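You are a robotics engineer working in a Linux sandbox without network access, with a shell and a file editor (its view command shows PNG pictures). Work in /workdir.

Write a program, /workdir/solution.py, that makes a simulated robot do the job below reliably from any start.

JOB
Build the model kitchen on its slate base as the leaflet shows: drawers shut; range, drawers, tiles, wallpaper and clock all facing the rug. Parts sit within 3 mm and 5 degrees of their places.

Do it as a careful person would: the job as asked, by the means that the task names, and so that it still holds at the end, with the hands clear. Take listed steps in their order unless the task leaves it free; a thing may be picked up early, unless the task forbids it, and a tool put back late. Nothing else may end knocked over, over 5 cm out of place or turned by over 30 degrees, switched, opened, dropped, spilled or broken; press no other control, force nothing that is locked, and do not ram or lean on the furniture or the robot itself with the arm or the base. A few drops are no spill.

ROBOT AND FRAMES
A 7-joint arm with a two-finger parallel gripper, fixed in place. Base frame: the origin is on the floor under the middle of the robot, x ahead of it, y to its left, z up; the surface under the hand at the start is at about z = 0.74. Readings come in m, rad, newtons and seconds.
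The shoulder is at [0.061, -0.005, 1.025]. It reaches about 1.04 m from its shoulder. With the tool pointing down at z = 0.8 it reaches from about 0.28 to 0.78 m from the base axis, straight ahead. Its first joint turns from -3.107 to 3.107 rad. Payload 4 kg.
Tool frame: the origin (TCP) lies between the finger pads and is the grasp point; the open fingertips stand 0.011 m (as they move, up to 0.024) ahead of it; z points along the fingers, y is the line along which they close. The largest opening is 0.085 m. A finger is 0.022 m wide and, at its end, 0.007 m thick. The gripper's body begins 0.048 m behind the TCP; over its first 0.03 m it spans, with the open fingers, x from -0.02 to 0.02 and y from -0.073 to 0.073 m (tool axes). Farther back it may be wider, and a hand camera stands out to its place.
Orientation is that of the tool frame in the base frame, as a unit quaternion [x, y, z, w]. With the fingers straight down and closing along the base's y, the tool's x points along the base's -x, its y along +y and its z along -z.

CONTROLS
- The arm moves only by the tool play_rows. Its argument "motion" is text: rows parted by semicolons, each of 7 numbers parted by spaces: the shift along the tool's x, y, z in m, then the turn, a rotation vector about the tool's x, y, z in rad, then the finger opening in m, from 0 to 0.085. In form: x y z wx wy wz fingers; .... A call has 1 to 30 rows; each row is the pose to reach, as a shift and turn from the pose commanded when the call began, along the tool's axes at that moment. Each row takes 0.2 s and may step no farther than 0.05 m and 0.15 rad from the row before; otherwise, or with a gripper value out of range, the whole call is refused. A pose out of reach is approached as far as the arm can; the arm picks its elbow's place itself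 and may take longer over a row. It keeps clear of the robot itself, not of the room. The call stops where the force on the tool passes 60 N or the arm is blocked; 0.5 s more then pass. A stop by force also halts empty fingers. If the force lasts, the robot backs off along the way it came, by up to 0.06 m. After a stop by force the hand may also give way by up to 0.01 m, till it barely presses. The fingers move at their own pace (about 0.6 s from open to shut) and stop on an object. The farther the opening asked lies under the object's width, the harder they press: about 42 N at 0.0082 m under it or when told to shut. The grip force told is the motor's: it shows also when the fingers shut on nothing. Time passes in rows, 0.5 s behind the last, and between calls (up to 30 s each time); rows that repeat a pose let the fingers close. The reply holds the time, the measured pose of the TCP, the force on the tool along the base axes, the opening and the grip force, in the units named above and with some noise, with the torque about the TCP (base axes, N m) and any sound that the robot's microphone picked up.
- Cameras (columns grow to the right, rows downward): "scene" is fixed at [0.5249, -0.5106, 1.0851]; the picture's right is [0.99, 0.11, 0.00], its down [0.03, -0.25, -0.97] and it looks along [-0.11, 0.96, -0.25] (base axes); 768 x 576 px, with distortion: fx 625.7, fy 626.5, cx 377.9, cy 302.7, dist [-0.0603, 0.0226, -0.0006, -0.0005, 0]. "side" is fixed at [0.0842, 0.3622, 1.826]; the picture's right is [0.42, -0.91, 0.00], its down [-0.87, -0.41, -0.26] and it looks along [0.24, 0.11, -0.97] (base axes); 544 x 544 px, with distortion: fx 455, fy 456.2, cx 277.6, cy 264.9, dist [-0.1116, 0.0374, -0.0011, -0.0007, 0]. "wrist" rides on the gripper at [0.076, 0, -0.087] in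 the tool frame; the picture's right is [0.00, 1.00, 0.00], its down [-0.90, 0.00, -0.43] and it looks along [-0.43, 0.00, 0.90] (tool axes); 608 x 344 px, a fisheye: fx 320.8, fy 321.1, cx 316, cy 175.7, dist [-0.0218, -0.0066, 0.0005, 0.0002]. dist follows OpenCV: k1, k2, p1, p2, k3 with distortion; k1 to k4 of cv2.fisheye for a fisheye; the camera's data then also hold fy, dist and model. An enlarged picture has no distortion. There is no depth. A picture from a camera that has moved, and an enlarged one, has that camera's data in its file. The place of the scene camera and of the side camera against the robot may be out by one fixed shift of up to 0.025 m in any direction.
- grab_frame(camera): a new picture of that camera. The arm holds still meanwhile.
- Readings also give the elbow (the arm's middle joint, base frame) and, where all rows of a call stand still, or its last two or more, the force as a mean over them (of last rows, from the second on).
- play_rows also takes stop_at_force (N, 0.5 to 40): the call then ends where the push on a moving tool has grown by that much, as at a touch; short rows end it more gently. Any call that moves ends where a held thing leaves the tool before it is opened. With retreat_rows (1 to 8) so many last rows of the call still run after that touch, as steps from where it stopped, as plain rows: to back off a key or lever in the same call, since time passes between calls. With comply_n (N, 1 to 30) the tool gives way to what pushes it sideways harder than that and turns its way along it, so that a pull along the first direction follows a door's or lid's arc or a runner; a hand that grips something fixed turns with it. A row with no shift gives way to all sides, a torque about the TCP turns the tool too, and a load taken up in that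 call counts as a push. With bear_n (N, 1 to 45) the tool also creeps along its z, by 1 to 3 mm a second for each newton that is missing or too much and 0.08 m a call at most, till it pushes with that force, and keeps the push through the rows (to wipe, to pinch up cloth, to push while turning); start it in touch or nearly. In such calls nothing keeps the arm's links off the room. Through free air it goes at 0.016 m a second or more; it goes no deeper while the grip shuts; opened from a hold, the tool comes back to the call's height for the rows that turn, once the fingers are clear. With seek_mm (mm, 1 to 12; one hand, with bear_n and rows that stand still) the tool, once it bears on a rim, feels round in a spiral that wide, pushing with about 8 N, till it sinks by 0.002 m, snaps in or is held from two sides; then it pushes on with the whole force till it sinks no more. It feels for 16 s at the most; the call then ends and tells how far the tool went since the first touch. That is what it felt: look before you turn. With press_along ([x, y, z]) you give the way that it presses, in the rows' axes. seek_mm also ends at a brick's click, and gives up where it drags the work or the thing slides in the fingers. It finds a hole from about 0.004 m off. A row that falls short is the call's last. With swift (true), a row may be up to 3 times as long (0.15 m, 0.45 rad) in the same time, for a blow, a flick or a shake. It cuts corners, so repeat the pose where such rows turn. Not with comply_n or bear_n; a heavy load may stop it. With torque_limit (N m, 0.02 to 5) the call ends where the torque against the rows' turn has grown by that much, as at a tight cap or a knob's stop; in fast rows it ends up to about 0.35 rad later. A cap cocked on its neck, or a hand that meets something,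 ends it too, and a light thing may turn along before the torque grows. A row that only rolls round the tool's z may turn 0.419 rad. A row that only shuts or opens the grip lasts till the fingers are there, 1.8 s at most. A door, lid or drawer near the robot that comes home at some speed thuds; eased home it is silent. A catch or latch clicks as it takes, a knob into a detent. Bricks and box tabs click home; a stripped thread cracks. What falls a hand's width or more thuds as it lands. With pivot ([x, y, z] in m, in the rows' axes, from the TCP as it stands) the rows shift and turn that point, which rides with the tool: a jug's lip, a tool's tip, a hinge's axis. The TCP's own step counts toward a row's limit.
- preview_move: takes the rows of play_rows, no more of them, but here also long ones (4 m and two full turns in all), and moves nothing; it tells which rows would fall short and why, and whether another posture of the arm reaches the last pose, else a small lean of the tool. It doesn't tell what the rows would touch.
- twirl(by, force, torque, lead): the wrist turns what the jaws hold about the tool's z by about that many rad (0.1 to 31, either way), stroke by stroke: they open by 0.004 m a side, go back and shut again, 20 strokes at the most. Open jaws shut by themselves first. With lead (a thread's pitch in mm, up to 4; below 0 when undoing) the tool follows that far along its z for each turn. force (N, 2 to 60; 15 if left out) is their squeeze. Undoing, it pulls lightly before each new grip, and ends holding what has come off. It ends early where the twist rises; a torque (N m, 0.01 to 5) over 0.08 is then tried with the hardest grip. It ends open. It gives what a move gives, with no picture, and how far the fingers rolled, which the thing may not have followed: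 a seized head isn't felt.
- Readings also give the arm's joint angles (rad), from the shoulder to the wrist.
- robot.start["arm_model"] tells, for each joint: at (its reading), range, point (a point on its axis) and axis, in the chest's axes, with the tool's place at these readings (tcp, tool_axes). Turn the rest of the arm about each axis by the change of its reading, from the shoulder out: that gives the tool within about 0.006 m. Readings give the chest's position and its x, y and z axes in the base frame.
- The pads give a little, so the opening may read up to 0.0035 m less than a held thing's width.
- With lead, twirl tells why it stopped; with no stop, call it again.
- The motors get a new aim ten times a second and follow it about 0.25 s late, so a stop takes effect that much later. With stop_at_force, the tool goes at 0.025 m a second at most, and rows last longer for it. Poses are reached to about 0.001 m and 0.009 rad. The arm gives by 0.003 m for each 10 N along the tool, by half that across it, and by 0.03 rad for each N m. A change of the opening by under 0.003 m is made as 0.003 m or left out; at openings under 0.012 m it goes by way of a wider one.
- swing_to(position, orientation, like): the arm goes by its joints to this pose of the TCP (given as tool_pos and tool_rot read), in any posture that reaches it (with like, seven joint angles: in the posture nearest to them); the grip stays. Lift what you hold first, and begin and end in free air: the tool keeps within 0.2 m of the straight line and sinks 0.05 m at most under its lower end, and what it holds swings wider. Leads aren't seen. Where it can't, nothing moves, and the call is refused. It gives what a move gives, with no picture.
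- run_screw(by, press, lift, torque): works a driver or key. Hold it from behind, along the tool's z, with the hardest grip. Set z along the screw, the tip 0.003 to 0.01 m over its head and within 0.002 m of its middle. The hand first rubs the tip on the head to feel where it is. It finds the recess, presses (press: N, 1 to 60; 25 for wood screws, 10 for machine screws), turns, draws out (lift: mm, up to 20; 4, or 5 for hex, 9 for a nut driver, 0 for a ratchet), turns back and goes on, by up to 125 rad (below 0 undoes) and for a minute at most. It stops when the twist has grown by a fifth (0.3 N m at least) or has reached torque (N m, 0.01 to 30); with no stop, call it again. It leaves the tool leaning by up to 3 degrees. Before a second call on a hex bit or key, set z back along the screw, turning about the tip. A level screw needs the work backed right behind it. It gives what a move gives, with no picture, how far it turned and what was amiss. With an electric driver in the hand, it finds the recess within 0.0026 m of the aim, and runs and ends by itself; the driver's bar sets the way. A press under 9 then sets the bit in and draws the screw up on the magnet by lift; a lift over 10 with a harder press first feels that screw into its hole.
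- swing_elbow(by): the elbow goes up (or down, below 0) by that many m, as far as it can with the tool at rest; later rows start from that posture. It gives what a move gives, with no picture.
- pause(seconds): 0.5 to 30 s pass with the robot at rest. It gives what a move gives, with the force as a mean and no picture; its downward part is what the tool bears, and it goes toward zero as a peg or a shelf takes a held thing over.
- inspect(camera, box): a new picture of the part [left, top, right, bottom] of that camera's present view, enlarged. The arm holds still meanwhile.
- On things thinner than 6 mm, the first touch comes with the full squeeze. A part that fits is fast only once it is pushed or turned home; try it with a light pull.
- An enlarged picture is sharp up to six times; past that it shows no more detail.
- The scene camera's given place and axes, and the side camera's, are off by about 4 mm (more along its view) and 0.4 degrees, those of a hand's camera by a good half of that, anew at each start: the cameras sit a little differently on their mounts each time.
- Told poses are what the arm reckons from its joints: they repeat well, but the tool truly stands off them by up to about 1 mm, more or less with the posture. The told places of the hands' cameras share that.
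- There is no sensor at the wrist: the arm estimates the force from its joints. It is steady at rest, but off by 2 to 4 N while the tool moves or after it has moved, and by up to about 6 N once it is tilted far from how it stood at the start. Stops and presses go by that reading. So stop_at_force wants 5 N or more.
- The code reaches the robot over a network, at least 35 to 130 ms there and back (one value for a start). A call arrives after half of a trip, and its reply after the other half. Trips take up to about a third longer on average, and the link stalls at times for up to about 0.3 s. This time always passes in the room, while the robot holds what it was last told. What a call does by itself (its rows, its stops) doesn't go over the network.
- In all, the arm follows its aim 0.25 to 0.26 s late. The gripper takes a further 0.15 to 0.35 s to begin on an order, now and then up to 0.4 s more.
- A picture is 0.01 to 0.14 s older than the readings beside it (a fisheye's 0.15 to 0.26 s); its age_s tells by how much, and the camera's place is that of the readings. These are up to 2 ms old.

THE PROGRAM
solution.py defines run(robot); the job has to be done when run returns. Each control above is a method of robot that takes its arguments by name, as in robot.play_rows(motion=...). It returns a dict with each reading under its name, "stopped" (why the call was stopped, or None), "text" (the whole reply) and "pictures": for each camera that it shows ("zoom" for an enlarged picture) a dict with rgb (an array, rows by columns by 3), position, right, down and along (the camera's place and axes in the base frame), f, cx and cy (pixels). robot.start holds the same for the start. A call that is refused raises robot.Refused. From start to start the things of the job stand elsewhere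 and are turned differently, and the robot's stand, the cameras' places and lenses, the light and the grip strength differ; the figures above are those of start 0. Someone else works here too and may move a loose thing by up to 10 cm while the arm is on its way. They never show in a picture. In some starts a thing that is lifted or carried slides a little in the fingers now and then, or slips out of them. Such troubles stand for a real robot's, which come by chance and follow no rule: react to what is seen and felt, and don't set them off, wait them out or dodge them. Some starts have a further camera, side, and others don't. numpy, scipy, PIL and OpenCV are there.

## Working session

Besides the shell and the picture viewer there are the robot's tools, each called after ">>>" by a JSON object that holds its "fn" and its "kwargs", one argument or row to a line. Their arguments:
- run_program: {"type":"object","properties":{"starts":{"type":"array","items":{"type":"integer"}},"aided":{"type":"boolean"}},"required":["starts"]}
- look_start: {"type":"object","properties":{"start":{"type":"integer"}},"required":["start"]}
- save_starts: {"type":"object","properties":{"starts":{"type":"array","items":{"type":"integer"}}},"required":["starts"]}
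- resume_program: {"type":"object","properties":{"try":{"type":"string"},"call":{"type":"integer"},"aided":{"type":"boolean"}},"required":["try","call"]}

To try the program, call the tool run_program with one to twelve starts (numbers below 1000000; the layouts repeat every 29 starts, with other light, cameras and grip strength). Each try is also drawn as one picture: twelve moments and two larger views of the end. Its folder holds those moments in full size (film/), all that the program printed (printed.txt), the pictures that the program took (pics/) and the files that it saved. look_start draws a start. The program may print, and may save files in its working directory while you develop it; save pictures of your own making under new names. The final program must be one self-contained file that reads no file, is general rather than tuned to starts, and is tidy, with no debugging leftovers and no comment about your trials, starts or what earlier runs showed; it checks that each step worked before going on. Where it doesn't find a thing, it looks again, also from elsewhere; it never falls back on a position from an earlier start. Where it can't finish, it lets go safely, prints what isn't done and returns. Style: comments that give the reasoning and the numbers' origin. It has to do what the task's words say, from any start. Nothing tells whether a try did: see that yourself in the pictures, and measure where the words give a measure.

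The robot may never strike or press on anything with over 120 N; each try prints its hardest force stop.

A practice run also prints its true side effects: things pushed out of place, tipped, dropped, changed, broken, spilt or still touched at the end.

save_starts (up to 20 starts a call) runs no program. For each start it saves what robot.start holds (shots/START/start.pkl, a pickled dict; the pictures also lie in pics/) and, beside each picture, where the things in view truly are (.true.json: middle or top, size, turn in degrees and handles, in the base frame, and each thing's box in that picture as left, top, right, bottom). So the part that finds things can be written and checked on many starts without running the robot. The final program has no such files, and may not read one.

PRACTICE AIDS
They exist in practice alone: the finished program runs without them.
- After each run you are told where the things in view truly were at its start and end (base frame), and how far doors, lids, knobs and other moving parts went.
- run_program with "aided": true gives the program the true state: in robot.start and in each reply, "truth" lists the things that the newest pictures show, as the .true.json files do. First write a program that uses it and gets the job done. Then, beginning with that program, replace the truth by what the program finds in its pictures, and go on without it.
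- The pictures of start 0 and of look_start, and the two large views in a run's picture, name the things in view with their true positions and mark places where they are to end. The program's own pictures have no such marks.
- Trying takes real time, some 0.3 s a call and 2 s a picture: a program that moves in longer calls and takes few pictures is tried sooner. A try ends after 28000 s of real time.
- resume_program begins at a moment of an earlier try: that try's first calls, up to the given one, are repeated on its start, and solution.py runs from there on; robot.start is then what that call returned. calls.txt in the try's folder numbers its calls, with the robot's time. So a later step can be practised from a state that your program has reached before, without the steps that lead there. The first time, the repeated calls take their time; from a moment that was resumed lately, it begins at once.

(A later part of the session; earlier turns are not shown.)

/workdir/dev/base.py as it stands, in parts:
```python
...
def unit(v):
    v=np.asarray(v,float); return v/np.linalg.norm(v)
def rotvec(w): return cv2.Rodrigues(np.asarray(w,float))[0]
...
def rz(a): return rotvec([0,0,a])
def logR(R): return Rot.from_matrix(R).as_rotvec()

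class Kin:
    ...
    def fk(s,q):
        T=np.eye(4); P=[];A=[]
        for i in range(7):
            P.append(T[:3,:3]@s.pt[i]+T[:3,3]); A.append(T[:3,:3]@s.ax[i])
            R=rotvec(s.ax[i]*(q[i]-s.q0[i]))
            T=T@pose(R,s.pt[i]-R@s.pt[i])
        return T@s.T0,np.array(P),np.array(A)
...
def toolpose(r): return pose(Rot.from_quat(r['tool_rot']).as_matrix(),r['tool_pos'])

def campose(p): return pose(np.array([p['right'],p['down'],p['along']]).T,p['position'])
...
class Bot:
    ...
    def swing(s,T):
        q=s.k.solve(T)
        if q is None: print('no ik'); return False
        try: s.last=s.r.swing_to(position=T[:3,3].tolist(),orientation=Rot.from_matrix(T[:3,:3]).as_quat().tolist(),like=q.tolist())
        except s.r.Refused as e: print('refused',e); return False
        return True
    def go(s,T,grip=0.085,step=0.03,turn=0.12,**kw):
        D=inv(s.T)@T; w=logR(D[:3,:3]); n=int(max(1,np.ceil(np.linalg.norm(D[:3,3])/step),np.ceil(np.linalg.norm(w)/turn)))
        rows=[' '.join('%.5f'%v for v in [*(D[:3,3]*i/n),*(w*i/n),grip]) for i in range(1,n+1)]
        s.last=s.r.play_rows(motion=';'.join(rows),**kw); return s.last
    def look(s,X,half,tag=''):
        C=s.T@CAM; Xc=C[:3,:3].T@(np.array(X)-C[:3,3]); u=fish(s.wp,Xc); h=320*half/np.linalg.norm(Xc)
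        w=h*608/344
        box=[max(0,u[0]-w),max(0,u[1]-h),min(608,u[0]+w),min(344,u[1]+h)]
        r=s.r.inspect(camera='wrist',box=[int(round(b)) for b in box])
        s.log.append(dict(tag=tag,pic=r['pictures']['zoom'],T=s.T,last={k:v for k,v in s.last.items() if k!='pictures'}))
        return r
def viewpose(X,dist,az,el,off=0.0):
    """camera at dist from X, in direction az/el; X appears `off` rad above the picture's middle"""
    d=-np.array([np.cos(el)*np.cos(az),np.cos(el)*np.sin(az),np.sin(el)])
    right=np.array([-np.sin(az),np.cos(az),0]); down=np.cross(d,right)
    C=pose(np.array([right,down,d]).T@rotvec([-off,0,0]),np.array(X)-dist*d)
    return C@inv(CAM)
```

View /workdir/view/a.png

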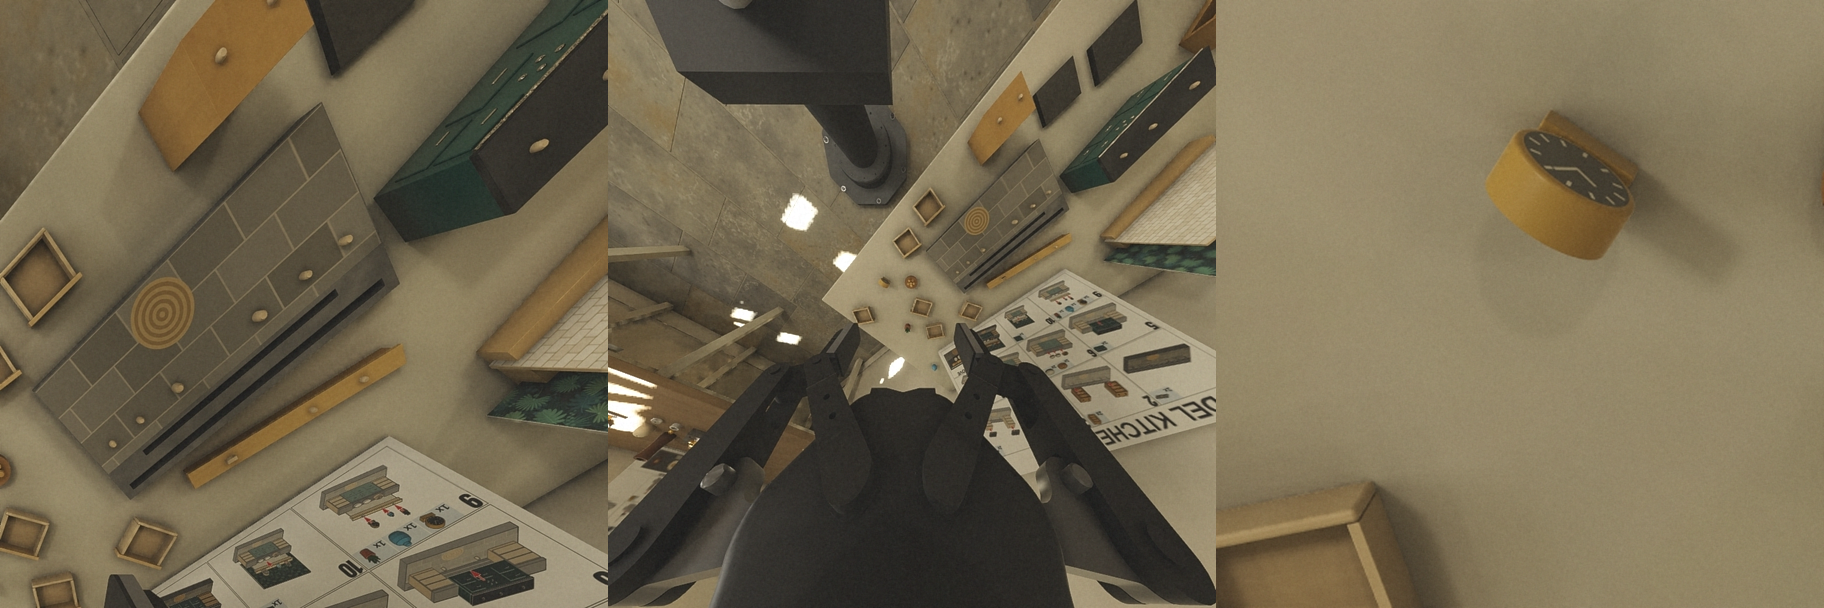

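```bash
cd /workdir; cat >> dev/base.py <<'E'

SH=np.array([0.06,0,1.0247]); L1,L2,L3=0.4208,0.3143,0.3095
LIM=np.array([[-3.05,3.05],[-2.19,2.19],[-3.05,3.05],[0.035,2.53],[-3.05,3.05],[-2.04,2.04],[-3.05,3.05]])
def ry(a): return rotvec([0,a,0])
def ik(T,sw):
    w=T[:3,3]-L3*T[:3,2]-SH; d=np.linalg.norm(w)
    c=(d*d-L1*L1-L2*L2)/(2*L1*L2)
    if abs(c)>1: return None
    q4=np.arccos(c); u=w/d
    up=unit(np.array([0,0,1])-u[2]*u); up=rotvec(u*sw)@up
    a=np.arctan2(L2*np.sin(q4),L1+L2*c)
    z=np.cos(a)*u+np.sin(a)*up; x=np.sin(a)*u-np.cos(a)*up
    R3=np.array([x,np.cross(z,x),z]).T
    q1=np.arctan2(z[1],z[0]); q2=np.arccos(z[2])
    az=np.arctan2(w[1],w[0])
    if np.cos(q1-az)<0: q1=(q1+2*np.pi)%(2*np.pi)-np.pi; q2=-q2
    M=(rz(q1)@ry(q2)).T@R3; q3=-np.arctan2(M[1,0],M[0,0])
    W=(R3@ry(q4)).T@T[:3,:3]@np.diag([-1,-1,1])
    q6=np.arccos(np.clip(W[2,2],-1,1)); q5=-np.arctan2(W[1,2],W[0,2])
    if abs(q5)>2.2: q6=-q6; q5=(q5+2*np.pi)%(2*np.pi)-np.pi
    M=(rz(-q5)@ry(q6)).T@W; q7=-np.arctan2(M[1,0],M[0,0])
    return np.array([q1,q2,q3,q4,q5,q6,q7])
def solve(T):
    for sw in (0,.15,-.15,.3,-.3,.5,-.5,.8,-.8):
        q=ik(T,sw)
        if q is not None and (q>LIM[:,0]+.05).all() and (q<LIM[:,1]-.05).all(): return q
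Kin.solve=lambda s,T: solve(T)
def ray(p,u):
    u=np.array(u,float).reshape(-1,1,2); K=np.array([[p['f'],0,p['cx']],[0,p.get('fy',p['f']),p['cy']],[0,0,1]])
    if p.get('model')=='fisheye': x=cv2.fisheye.undistortPoints(u,K,np.array(p['dist']))
    else: x=cv2.undistortPoints(u,K,np.array(p.get('dist',np.zeros(5))))
    return np.c_[x.reshape(-1,2),np.ones(len(x))]@campose(p)[:3,:3].T
def onplane(p,u,z):
    d=ray(p,u); return p['position']+d*((z-p['position'][2])/d[:,2])[:,None]
E
python3 - <<'E'
import sys; sys.path.insert(0,'/workdir/dev')
from base import *
np.set_printoptions(precision=4,suppress=True)
d=pickle.load(open(f'/workdir/shots/0/start.pkl','rb'))
k=Kin(d); T=toolpose(d)
for sw in (0,.3,-.3): q=ik(T,sw); print(q, k.fk(q)[0][:3,3]-T[:3,3], logR(k.fk(q)[0][:3,:3]@T[:3,:3].T))
print(onplane(d['pictures']['side'],[[299,253],[275,211],[415,251],[400,125],[388,241],[236,237],[342,207],[363,262],[254,300]],0.755))
print(onplane(d['pictures']['wrist'],[[305,229],[254,127],[363,308],[315,127]],0.755))
E
cat > solution.py <<'E'
import sys,os
sys.path.insert(0,'/workdir/dev')
from base import *
def run(robot):
    b=Bot(robot)
    def shot(tag,X,half,dist,az,el,off=0.1):
        T=viewpose(X,dist,np.radians(az),np.radians(el),off)
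        if solve(T) is None: print('skip',tag,az,el); return
        H=b.T; H[2,3]=max(H[2,3],1.03); b.go(H)
        H=T.copy(); H[2,3]=max(H[2,3],1.03)
        if not b.swing(H): print('skip2',tag,az,el); return
        b.go(T); b.last=robot.pause(seconds=0.5)
        b.look(X,half,tag); print(tag,az,el,len(b.log)-1,b.last['stopped'],np.round(b.T[:3,3]-T[:3,3],4))
    B=np.array([0.39,0.435,0.76]); e=np.array([np.cos(-.72),np.sin(-.72),0])
    for az,el in ((229,88),(229,55),(139,60),(319,60),(49,75)): shot('base',B,0.16,0.30,az,el)
    for dx in (-0.09,0,0.09):
        for az,el in ((229,88),(229,50)): shot('basez',B+dx*e,0.07,0.22,az,el)
    for az,el in ((44,88),(224,88),(224,45),(180,45),(280,45),(44,55)): shot('carc',[0.241,0.397,0.78],0.055,0.24,az,el)
    for az,el in ((255,45),(290,50)): shot('carc2',[0.111,0.703,0.78],0.055,0.24,az,el)
    for az,el in ((216,88),(216,45),(126,45),(306,45),(36,50),(170,45)): shot('drawer',[0.42,0.243,0.75],0.04,0.2,az,el)
    for az,el in ((223,88),(223,45),(300,45)): shot('worktop',[0.138,0.57,0.744],0.045,0.2,az,el)
    for az,el in ((235,85),(235,45),(290,50)): shot('range',[0.253,0.615,0.78],0.08,0.27,az,el)
    for az,el in ((260,88),(260,45)): shot('lid',[0.074,0.616,0.746],0.03,0.2,az,el)
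    for az,el in ((210,88),(210,45)): shot('scone',[0.518,0.253,0.75],0.03,0.2,az,el)
    for az,el in ((200,88),(200,45),(110,45),(20,50),(290,45)): shot('clock',[0.505,0.186,0.755],0.03,0.2,az,el)
    for az,el in ((200,88),(200,45)): shot('plant',[0.645,0.24,0.755],0.03,0.2,az,el)
    for az,el in ((200,65),(200,45)): shot('vase',[0.81,0.36,0.755],0.04,0.2,az,el)
    for az,el in ((229,80),(229,50),(300,50)): shot('mantel',[0.46,0.535,0.75],0.12,0.25,az,el)
    for az,el in ((244,45),(270,55),(215,50)): shot('rack',[0.335,0.77,0.82],0.16,0.35,az,el)
    pickle.dump(b.log,open('log.pkl','wb'))
E
```

```text
[ 0.5367  0.4535  0.      1.343  -0.      1.345   2.6049] [-0.0009  0.0012 -0.0001] [-0.0001 -0.     -0.0001]
[ 0.2031  0.4972 -0.5525  1.343   0.2582  1.3724  2.3899] [-0.006  -0.0018  0.0031] [-0.0001 -0.     -0.0001]
[ 0.8703  0.4972  0.5525  1.343  -0.2582  1.3724  2.8198] [ 0.0042  0.0043 -0.0033] [-0.0001  0.     -0.0001]
[[0.3959 0.45   0.755 ]
 [0.4706 0.5502 0.755 ]
 [0.5232 0.1906 0.755 ]
 [0.8416 0.3501 0.755 ]
 [0.5184 0.2617 0.755 ]
 [0.3673 0.6086 0.755 ]
 [0.5527 0.4012 0.755 ]
 [0.4416 0.2982 0.755 ]
 [0.2438 0.4991 0.755 ]]
[[0.6539 0.2367 0.755 ]
 [0.5119 0.1792 0.755 ]
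 [0.8187 0.3298 0.755 ]
 [0.5126 0.2503 0.755 ]]
```

>>> {"fn": "run_program", "kwargs": {
  "starts": [0]
}}

```text
start 0: the program ran to its end; ended at 391 s after 170 calls; force stops 0; side effects: none; picture: runs/005_start0/film.png
truly, at the start (base frame, m): model range middle [0.253, 0.615, 0.778], turned -35.0 degrees; model hotplate lid middle [0.015, 0.649, 0.746], turned 38.0 degrees; model hotplate lid middle [0.074, 0.616, 0.746], turned 36.0 degrees; model scone board middle [0.518, 0.253, 0.749], turned -68.0 degrees; model unit carcass middle [0.241, 0.397, 0.776], turned -46.0 degrees; model worktop middle [0.138, 0.57, 0.744], turned -47.0 degrees; model drawer middle [0.59, 0.284, 0.749], turned 74.0 degrees; model drawer middle [0.618, 0.111, 0.749], turned 102.0 degrees; model drawer middle [0.42, 0.243, 0.749], turned 126.0 degrees; model unit carcass middle [0.111, 0.703, 0.776], turned -15.0 degrees; model worktop middle [0.187, 0.502, 0.744], turned -49.0 degrees; model drawer middle [0.349, 0.29, 0.749], turned 132.0 degrees; model drawer middle [0.674, 0.328, 0.749], turned 104.0 degrees; model drawer middle [0.602, 0.428, 0.749], turned 71.0 degrees; model tile panel middle [0.332, 0.76, 0.81], turned -26.0 degrees; model wallpaper wall middle [0.351, 0.8, 0.843], turned -26.0 degrees
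truly, at the end (base frame, m): model range middle [0.253, 0.615, 0.778], turned -35.0 degrees; model hotplate lid middle [0.015, 0.649, 0.746], turned 38.0 degrees; model hotplate lid middle [0.074, 0.616, 0.746], turned 36.0 degrees; model scone board middle [0.518, 0.253, 0.749], turned -68.0 degrees; model unit carcass middle [0.243, 0.393, 0.776], turned -46.0 degrees; model worktop middle [0.138, 0.57, 0.744], turned -47.0 degrees; model drawer middle [0.59, 0.284, 0.749], turned 74.0 degrees; model drawer middle [0.618, 0.111, 0.749], turned 102.0 degrees; model drawer middle [0.42, 0.243, 0.749], turned 126.0 degrees; model unit carcass middle [0.111, 0.703, 0.776], turned -15.0 degrees; model worktop middle [0.187, 0.502, 0.744], turned -49.0 degrees; model drawer middle [0.349, 0.29, 0.749], turned 132.0 degrees; model drawer middle [0.674, 0.328, 0.749], turned 104.0 degrees; model drawer middle [0.602, 0.428, 0.749], turned 71.0 degrees; model tile panel middle [0.332, 0.76, 0.81], turned -26.0 degrees; model wallpaper wall middle [0.351, 0.8, 0.843], turned -26.0 degrees
base 229 88 0 None [-0.0002 -0.0005 -0.0002]
skip base 229 55
base 139 60 1 None [-0.0005 -0.0006  0.    ]
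base 319 60 2 None [ 0.0002 -0.      0.0002]
skip base 49 75
basez 229 88 3 None [-0.0002  0.0001 -0.0002]
skip basez 229 50
basez 229 88 4 None [ 0.0001 -0.0001  0.0005]
skip basez 229 50
basez 229 88 5 None [ 0.0008  0.0004 -0.    ]
skip basez 229 50
carc 44 88 6 None [-0.0001  0.     -0.0002]
carc 224 88 7 None [-0.0003 -0.0008 -0.0002]
skip carc 224 45
refused it found no way there; nothing moved
skip2 carc 180 45
skip carc 280 45
skip carc 44 55
refused it found no way there; nothing moved
skip2 carc2 255 45
carc2 290 50 8 None [0.0011 0.0003 0.0001]
drawer 216 88 9 None [0.0004 0.0008 0.0003]
skip drawer 216 45
drawer 126 45 10 None [ 0.0007 -0.0003  0.0002]
drawer 306 45 11 None [ 0.0012 -0.0005  0.    ]
skip drawer 36 50
drawer 170 45 12 None [ 0.0005 -0.0002  0.0749]
worktop 223 88 13 None [-0.0003  0.001  -0.0002]
refused it found no way there; nothing moved
skip2 worktop 223 45
worktop 300 45 14 None [0.0022 0.     0.0246]
range 235 85 15 None [ 0.     -0.0003 -0.0003]
refused it found no way there; nothing moved
skip2 range 235 45
range 290 50 16 None [-0.0001  0.0004 -0.0002]
lid 260 88 17 None [-0.0005 -0.0005 -0.0001]
refused it found no way there; nothing moved
skip2 lid 260 45
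scone 210 88 18 None [ 0.0006 -0.0006  0.0003]
skip scone 210 45
clock 200 88 19 None [-0.0011  0.0006  0.0007]
skip clock 200 45
clock 110 45 20 None [-0.      0.001  -0.0005]
skip clock 20 50
clock 290 45 21 None [-0.0005  0.0009 -0.0002]
plant 200 88 22 None [ 0.0007 -0.0006  0.0001]
plant 200 45 23 None [-0.0012  0.0003  0.    ]
vase 200 65 24 None [ 0.     -0.0004  0.0001]
vase 200 45 25 None [0.0002 0.0003 0.0005]
mantel 229 80 26 None [-0.0006 -0.0001 -0.0007]
mantel 229 50 27 None [-0.0004 -0.0003 -0.    ]
mantel 300 50 28 None [-0.0005 -0.0004 -0.001 ]
rack 244 45 29 None [-0.0005  0.0003  0.0004]
rack 270 55 30 None [0.     0.0006 0.0001]
rack 215 50 31 None [ 0.0004  0.     -0.0003]
```

```bash
cd /workdir; cat > dev/mont.py <<'E'
import sys,pickle,cv2,numpy as np
def mont(ims,n=3,out='/workdir/view/a.png',size=None):
    ims=[cv2.resize(i,size,interpolation=cv2.INTER_AREA) if size else i for i in ims]
    while len(ims)%n: ims.append(np.zeros_like(ims[0]))
    cv2.imwrite(out,np.vstack([np.hstack(ims[i:i+n]) for i in range(0,len(ims),n)]))
if __name__=='__main__':
    L=pickle.load(open(sys.argv[1],'rb')); ims=[]
    for i in map(int,sys.argv[3:]):
        im=L[i]['pic']['rgb'][...,::-1].copy(); cv2.putText(im,f"{i} {L[i]['tag']}",(5,20),0,.7,(0,0,255),2); ims.append(im)
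    mont(ims,3,'/workdir/view/'+sys.argv[2]+'.png')
E
ls runs
```

```text
003_start0
004_start0
005_start0
```

```bash
cd /workdir; python3 dev/mont.py runs/005_start0/log.pkl a 0 1 2 3 4 5;  python3 dev/mont.py runs/005_start0/log.pkl b 6 7 8 9 10 11
```

```text
(no output)
```

View /workdir/view/a.png

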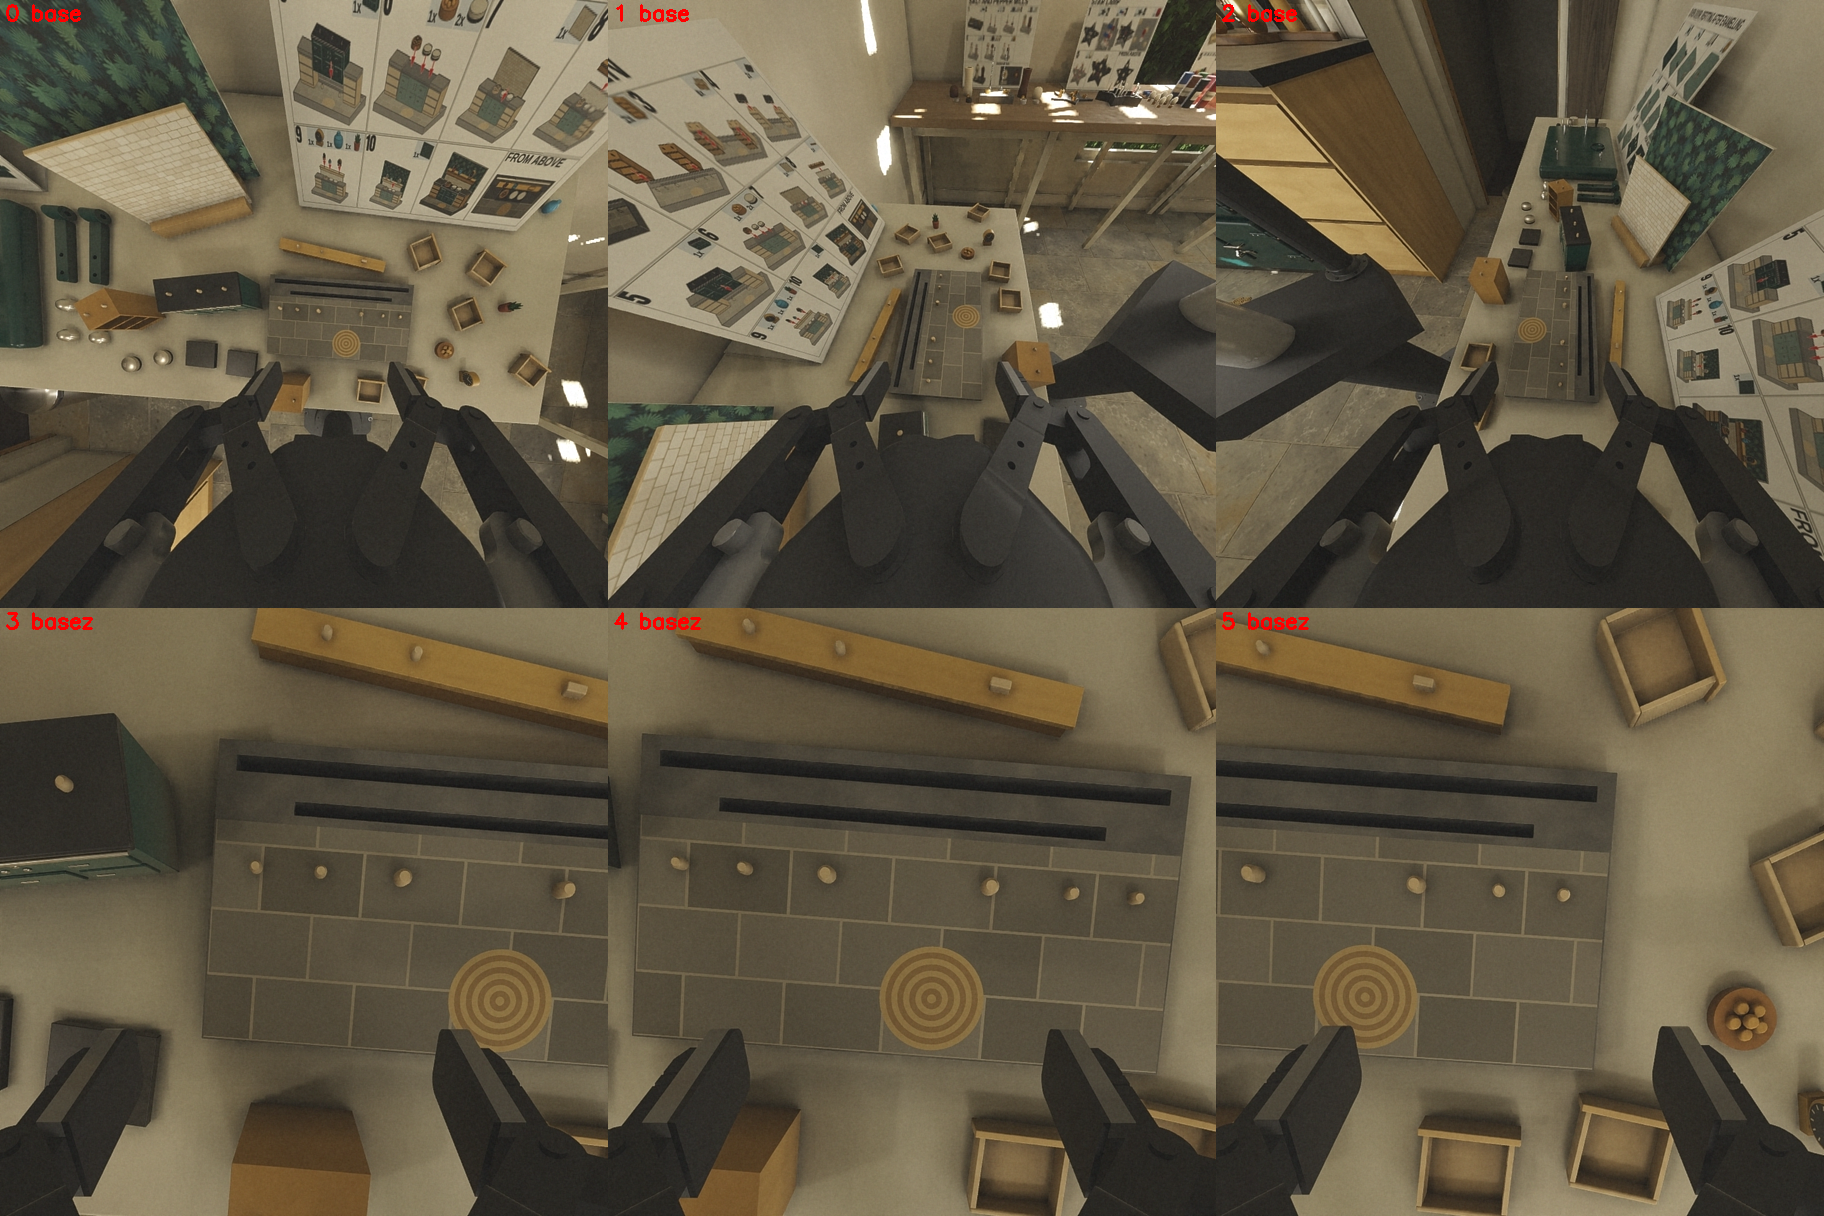

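View /workdir/view/b.png

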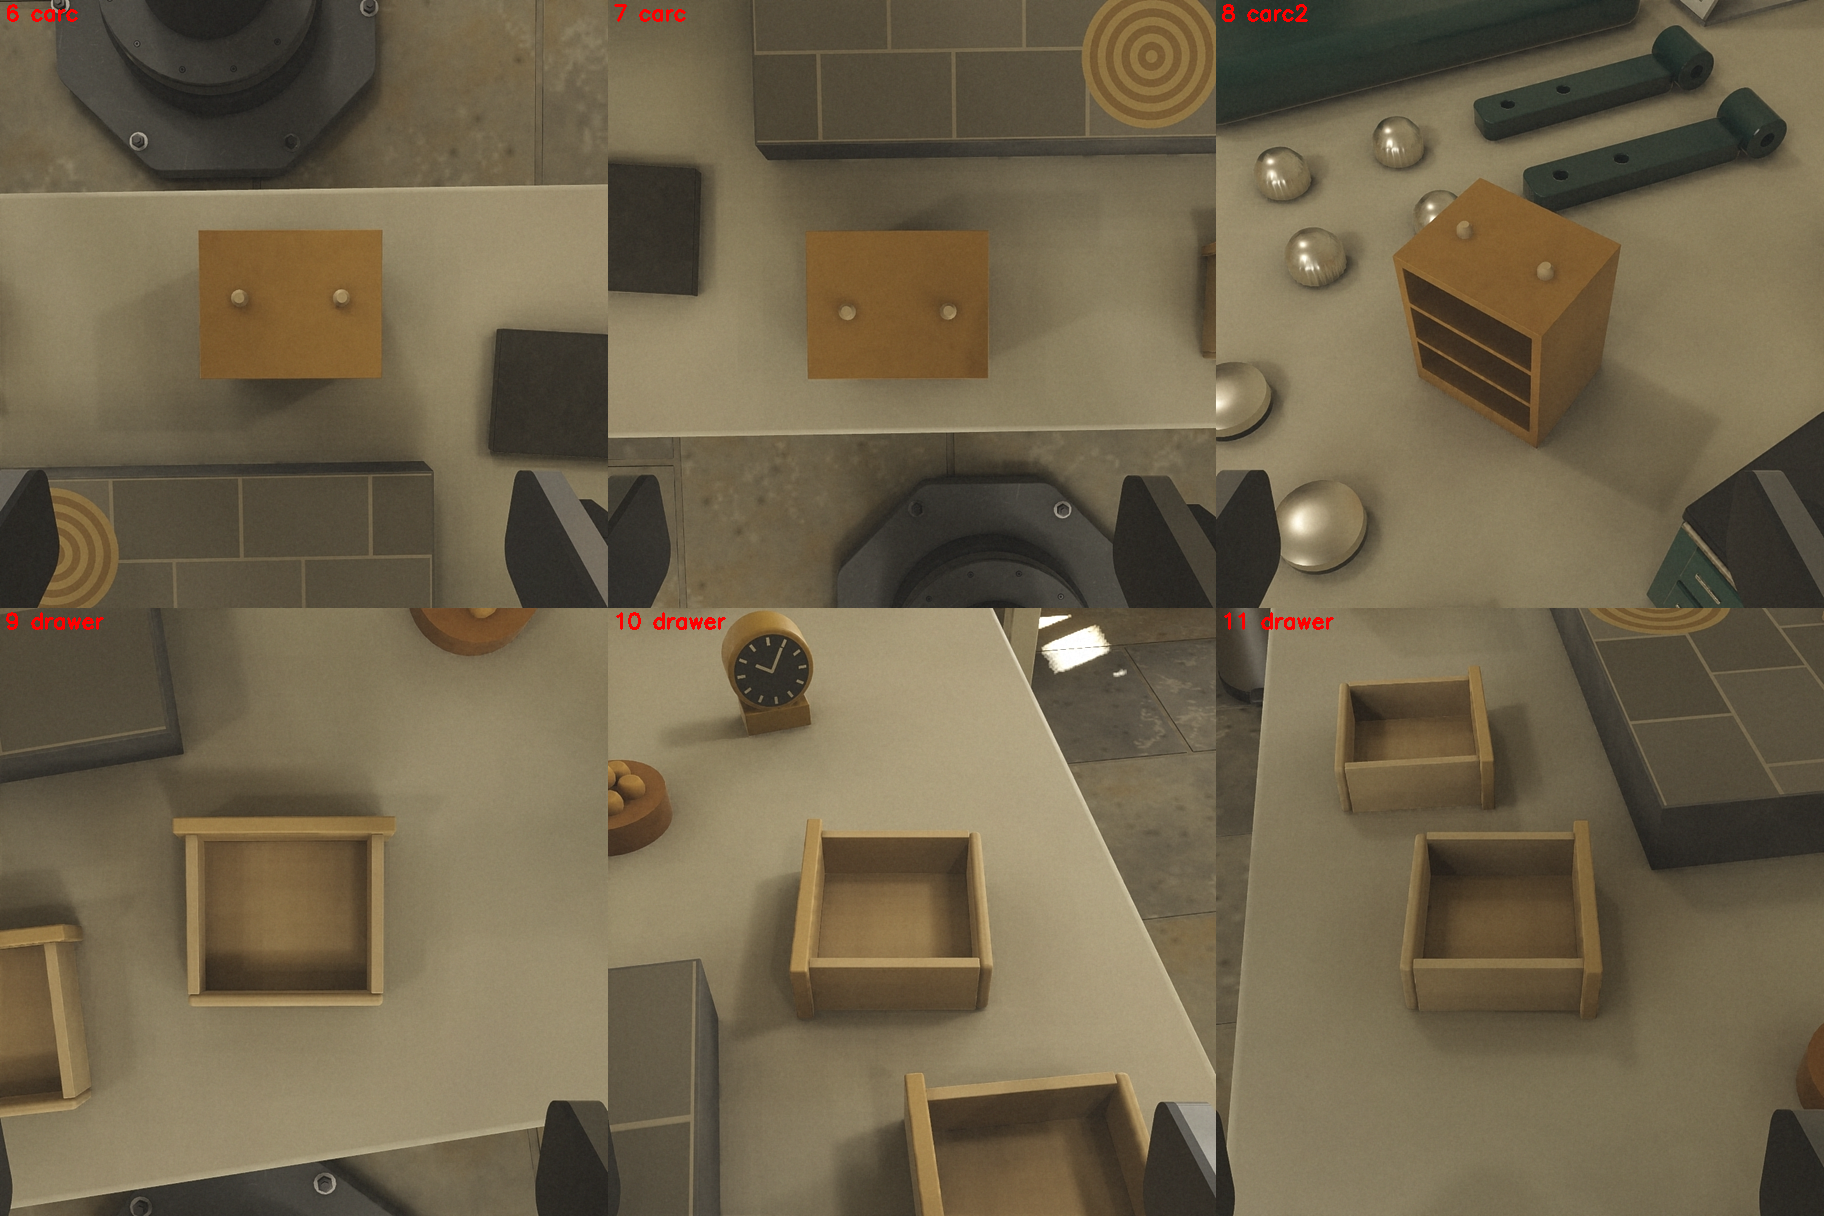

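```bash
cd /workdir; python3 dev/mont.py runs/005_start0/log.pkl a 13 14 15 16 17 18;  python3 dev/mont.py runs/005_start0/log.pkl b 19 20 21 22 23 25; python3 dev/mont.py runs/005_start0/log.pkl c 26 27 28 29 30 31
```

```text
(no output)
```

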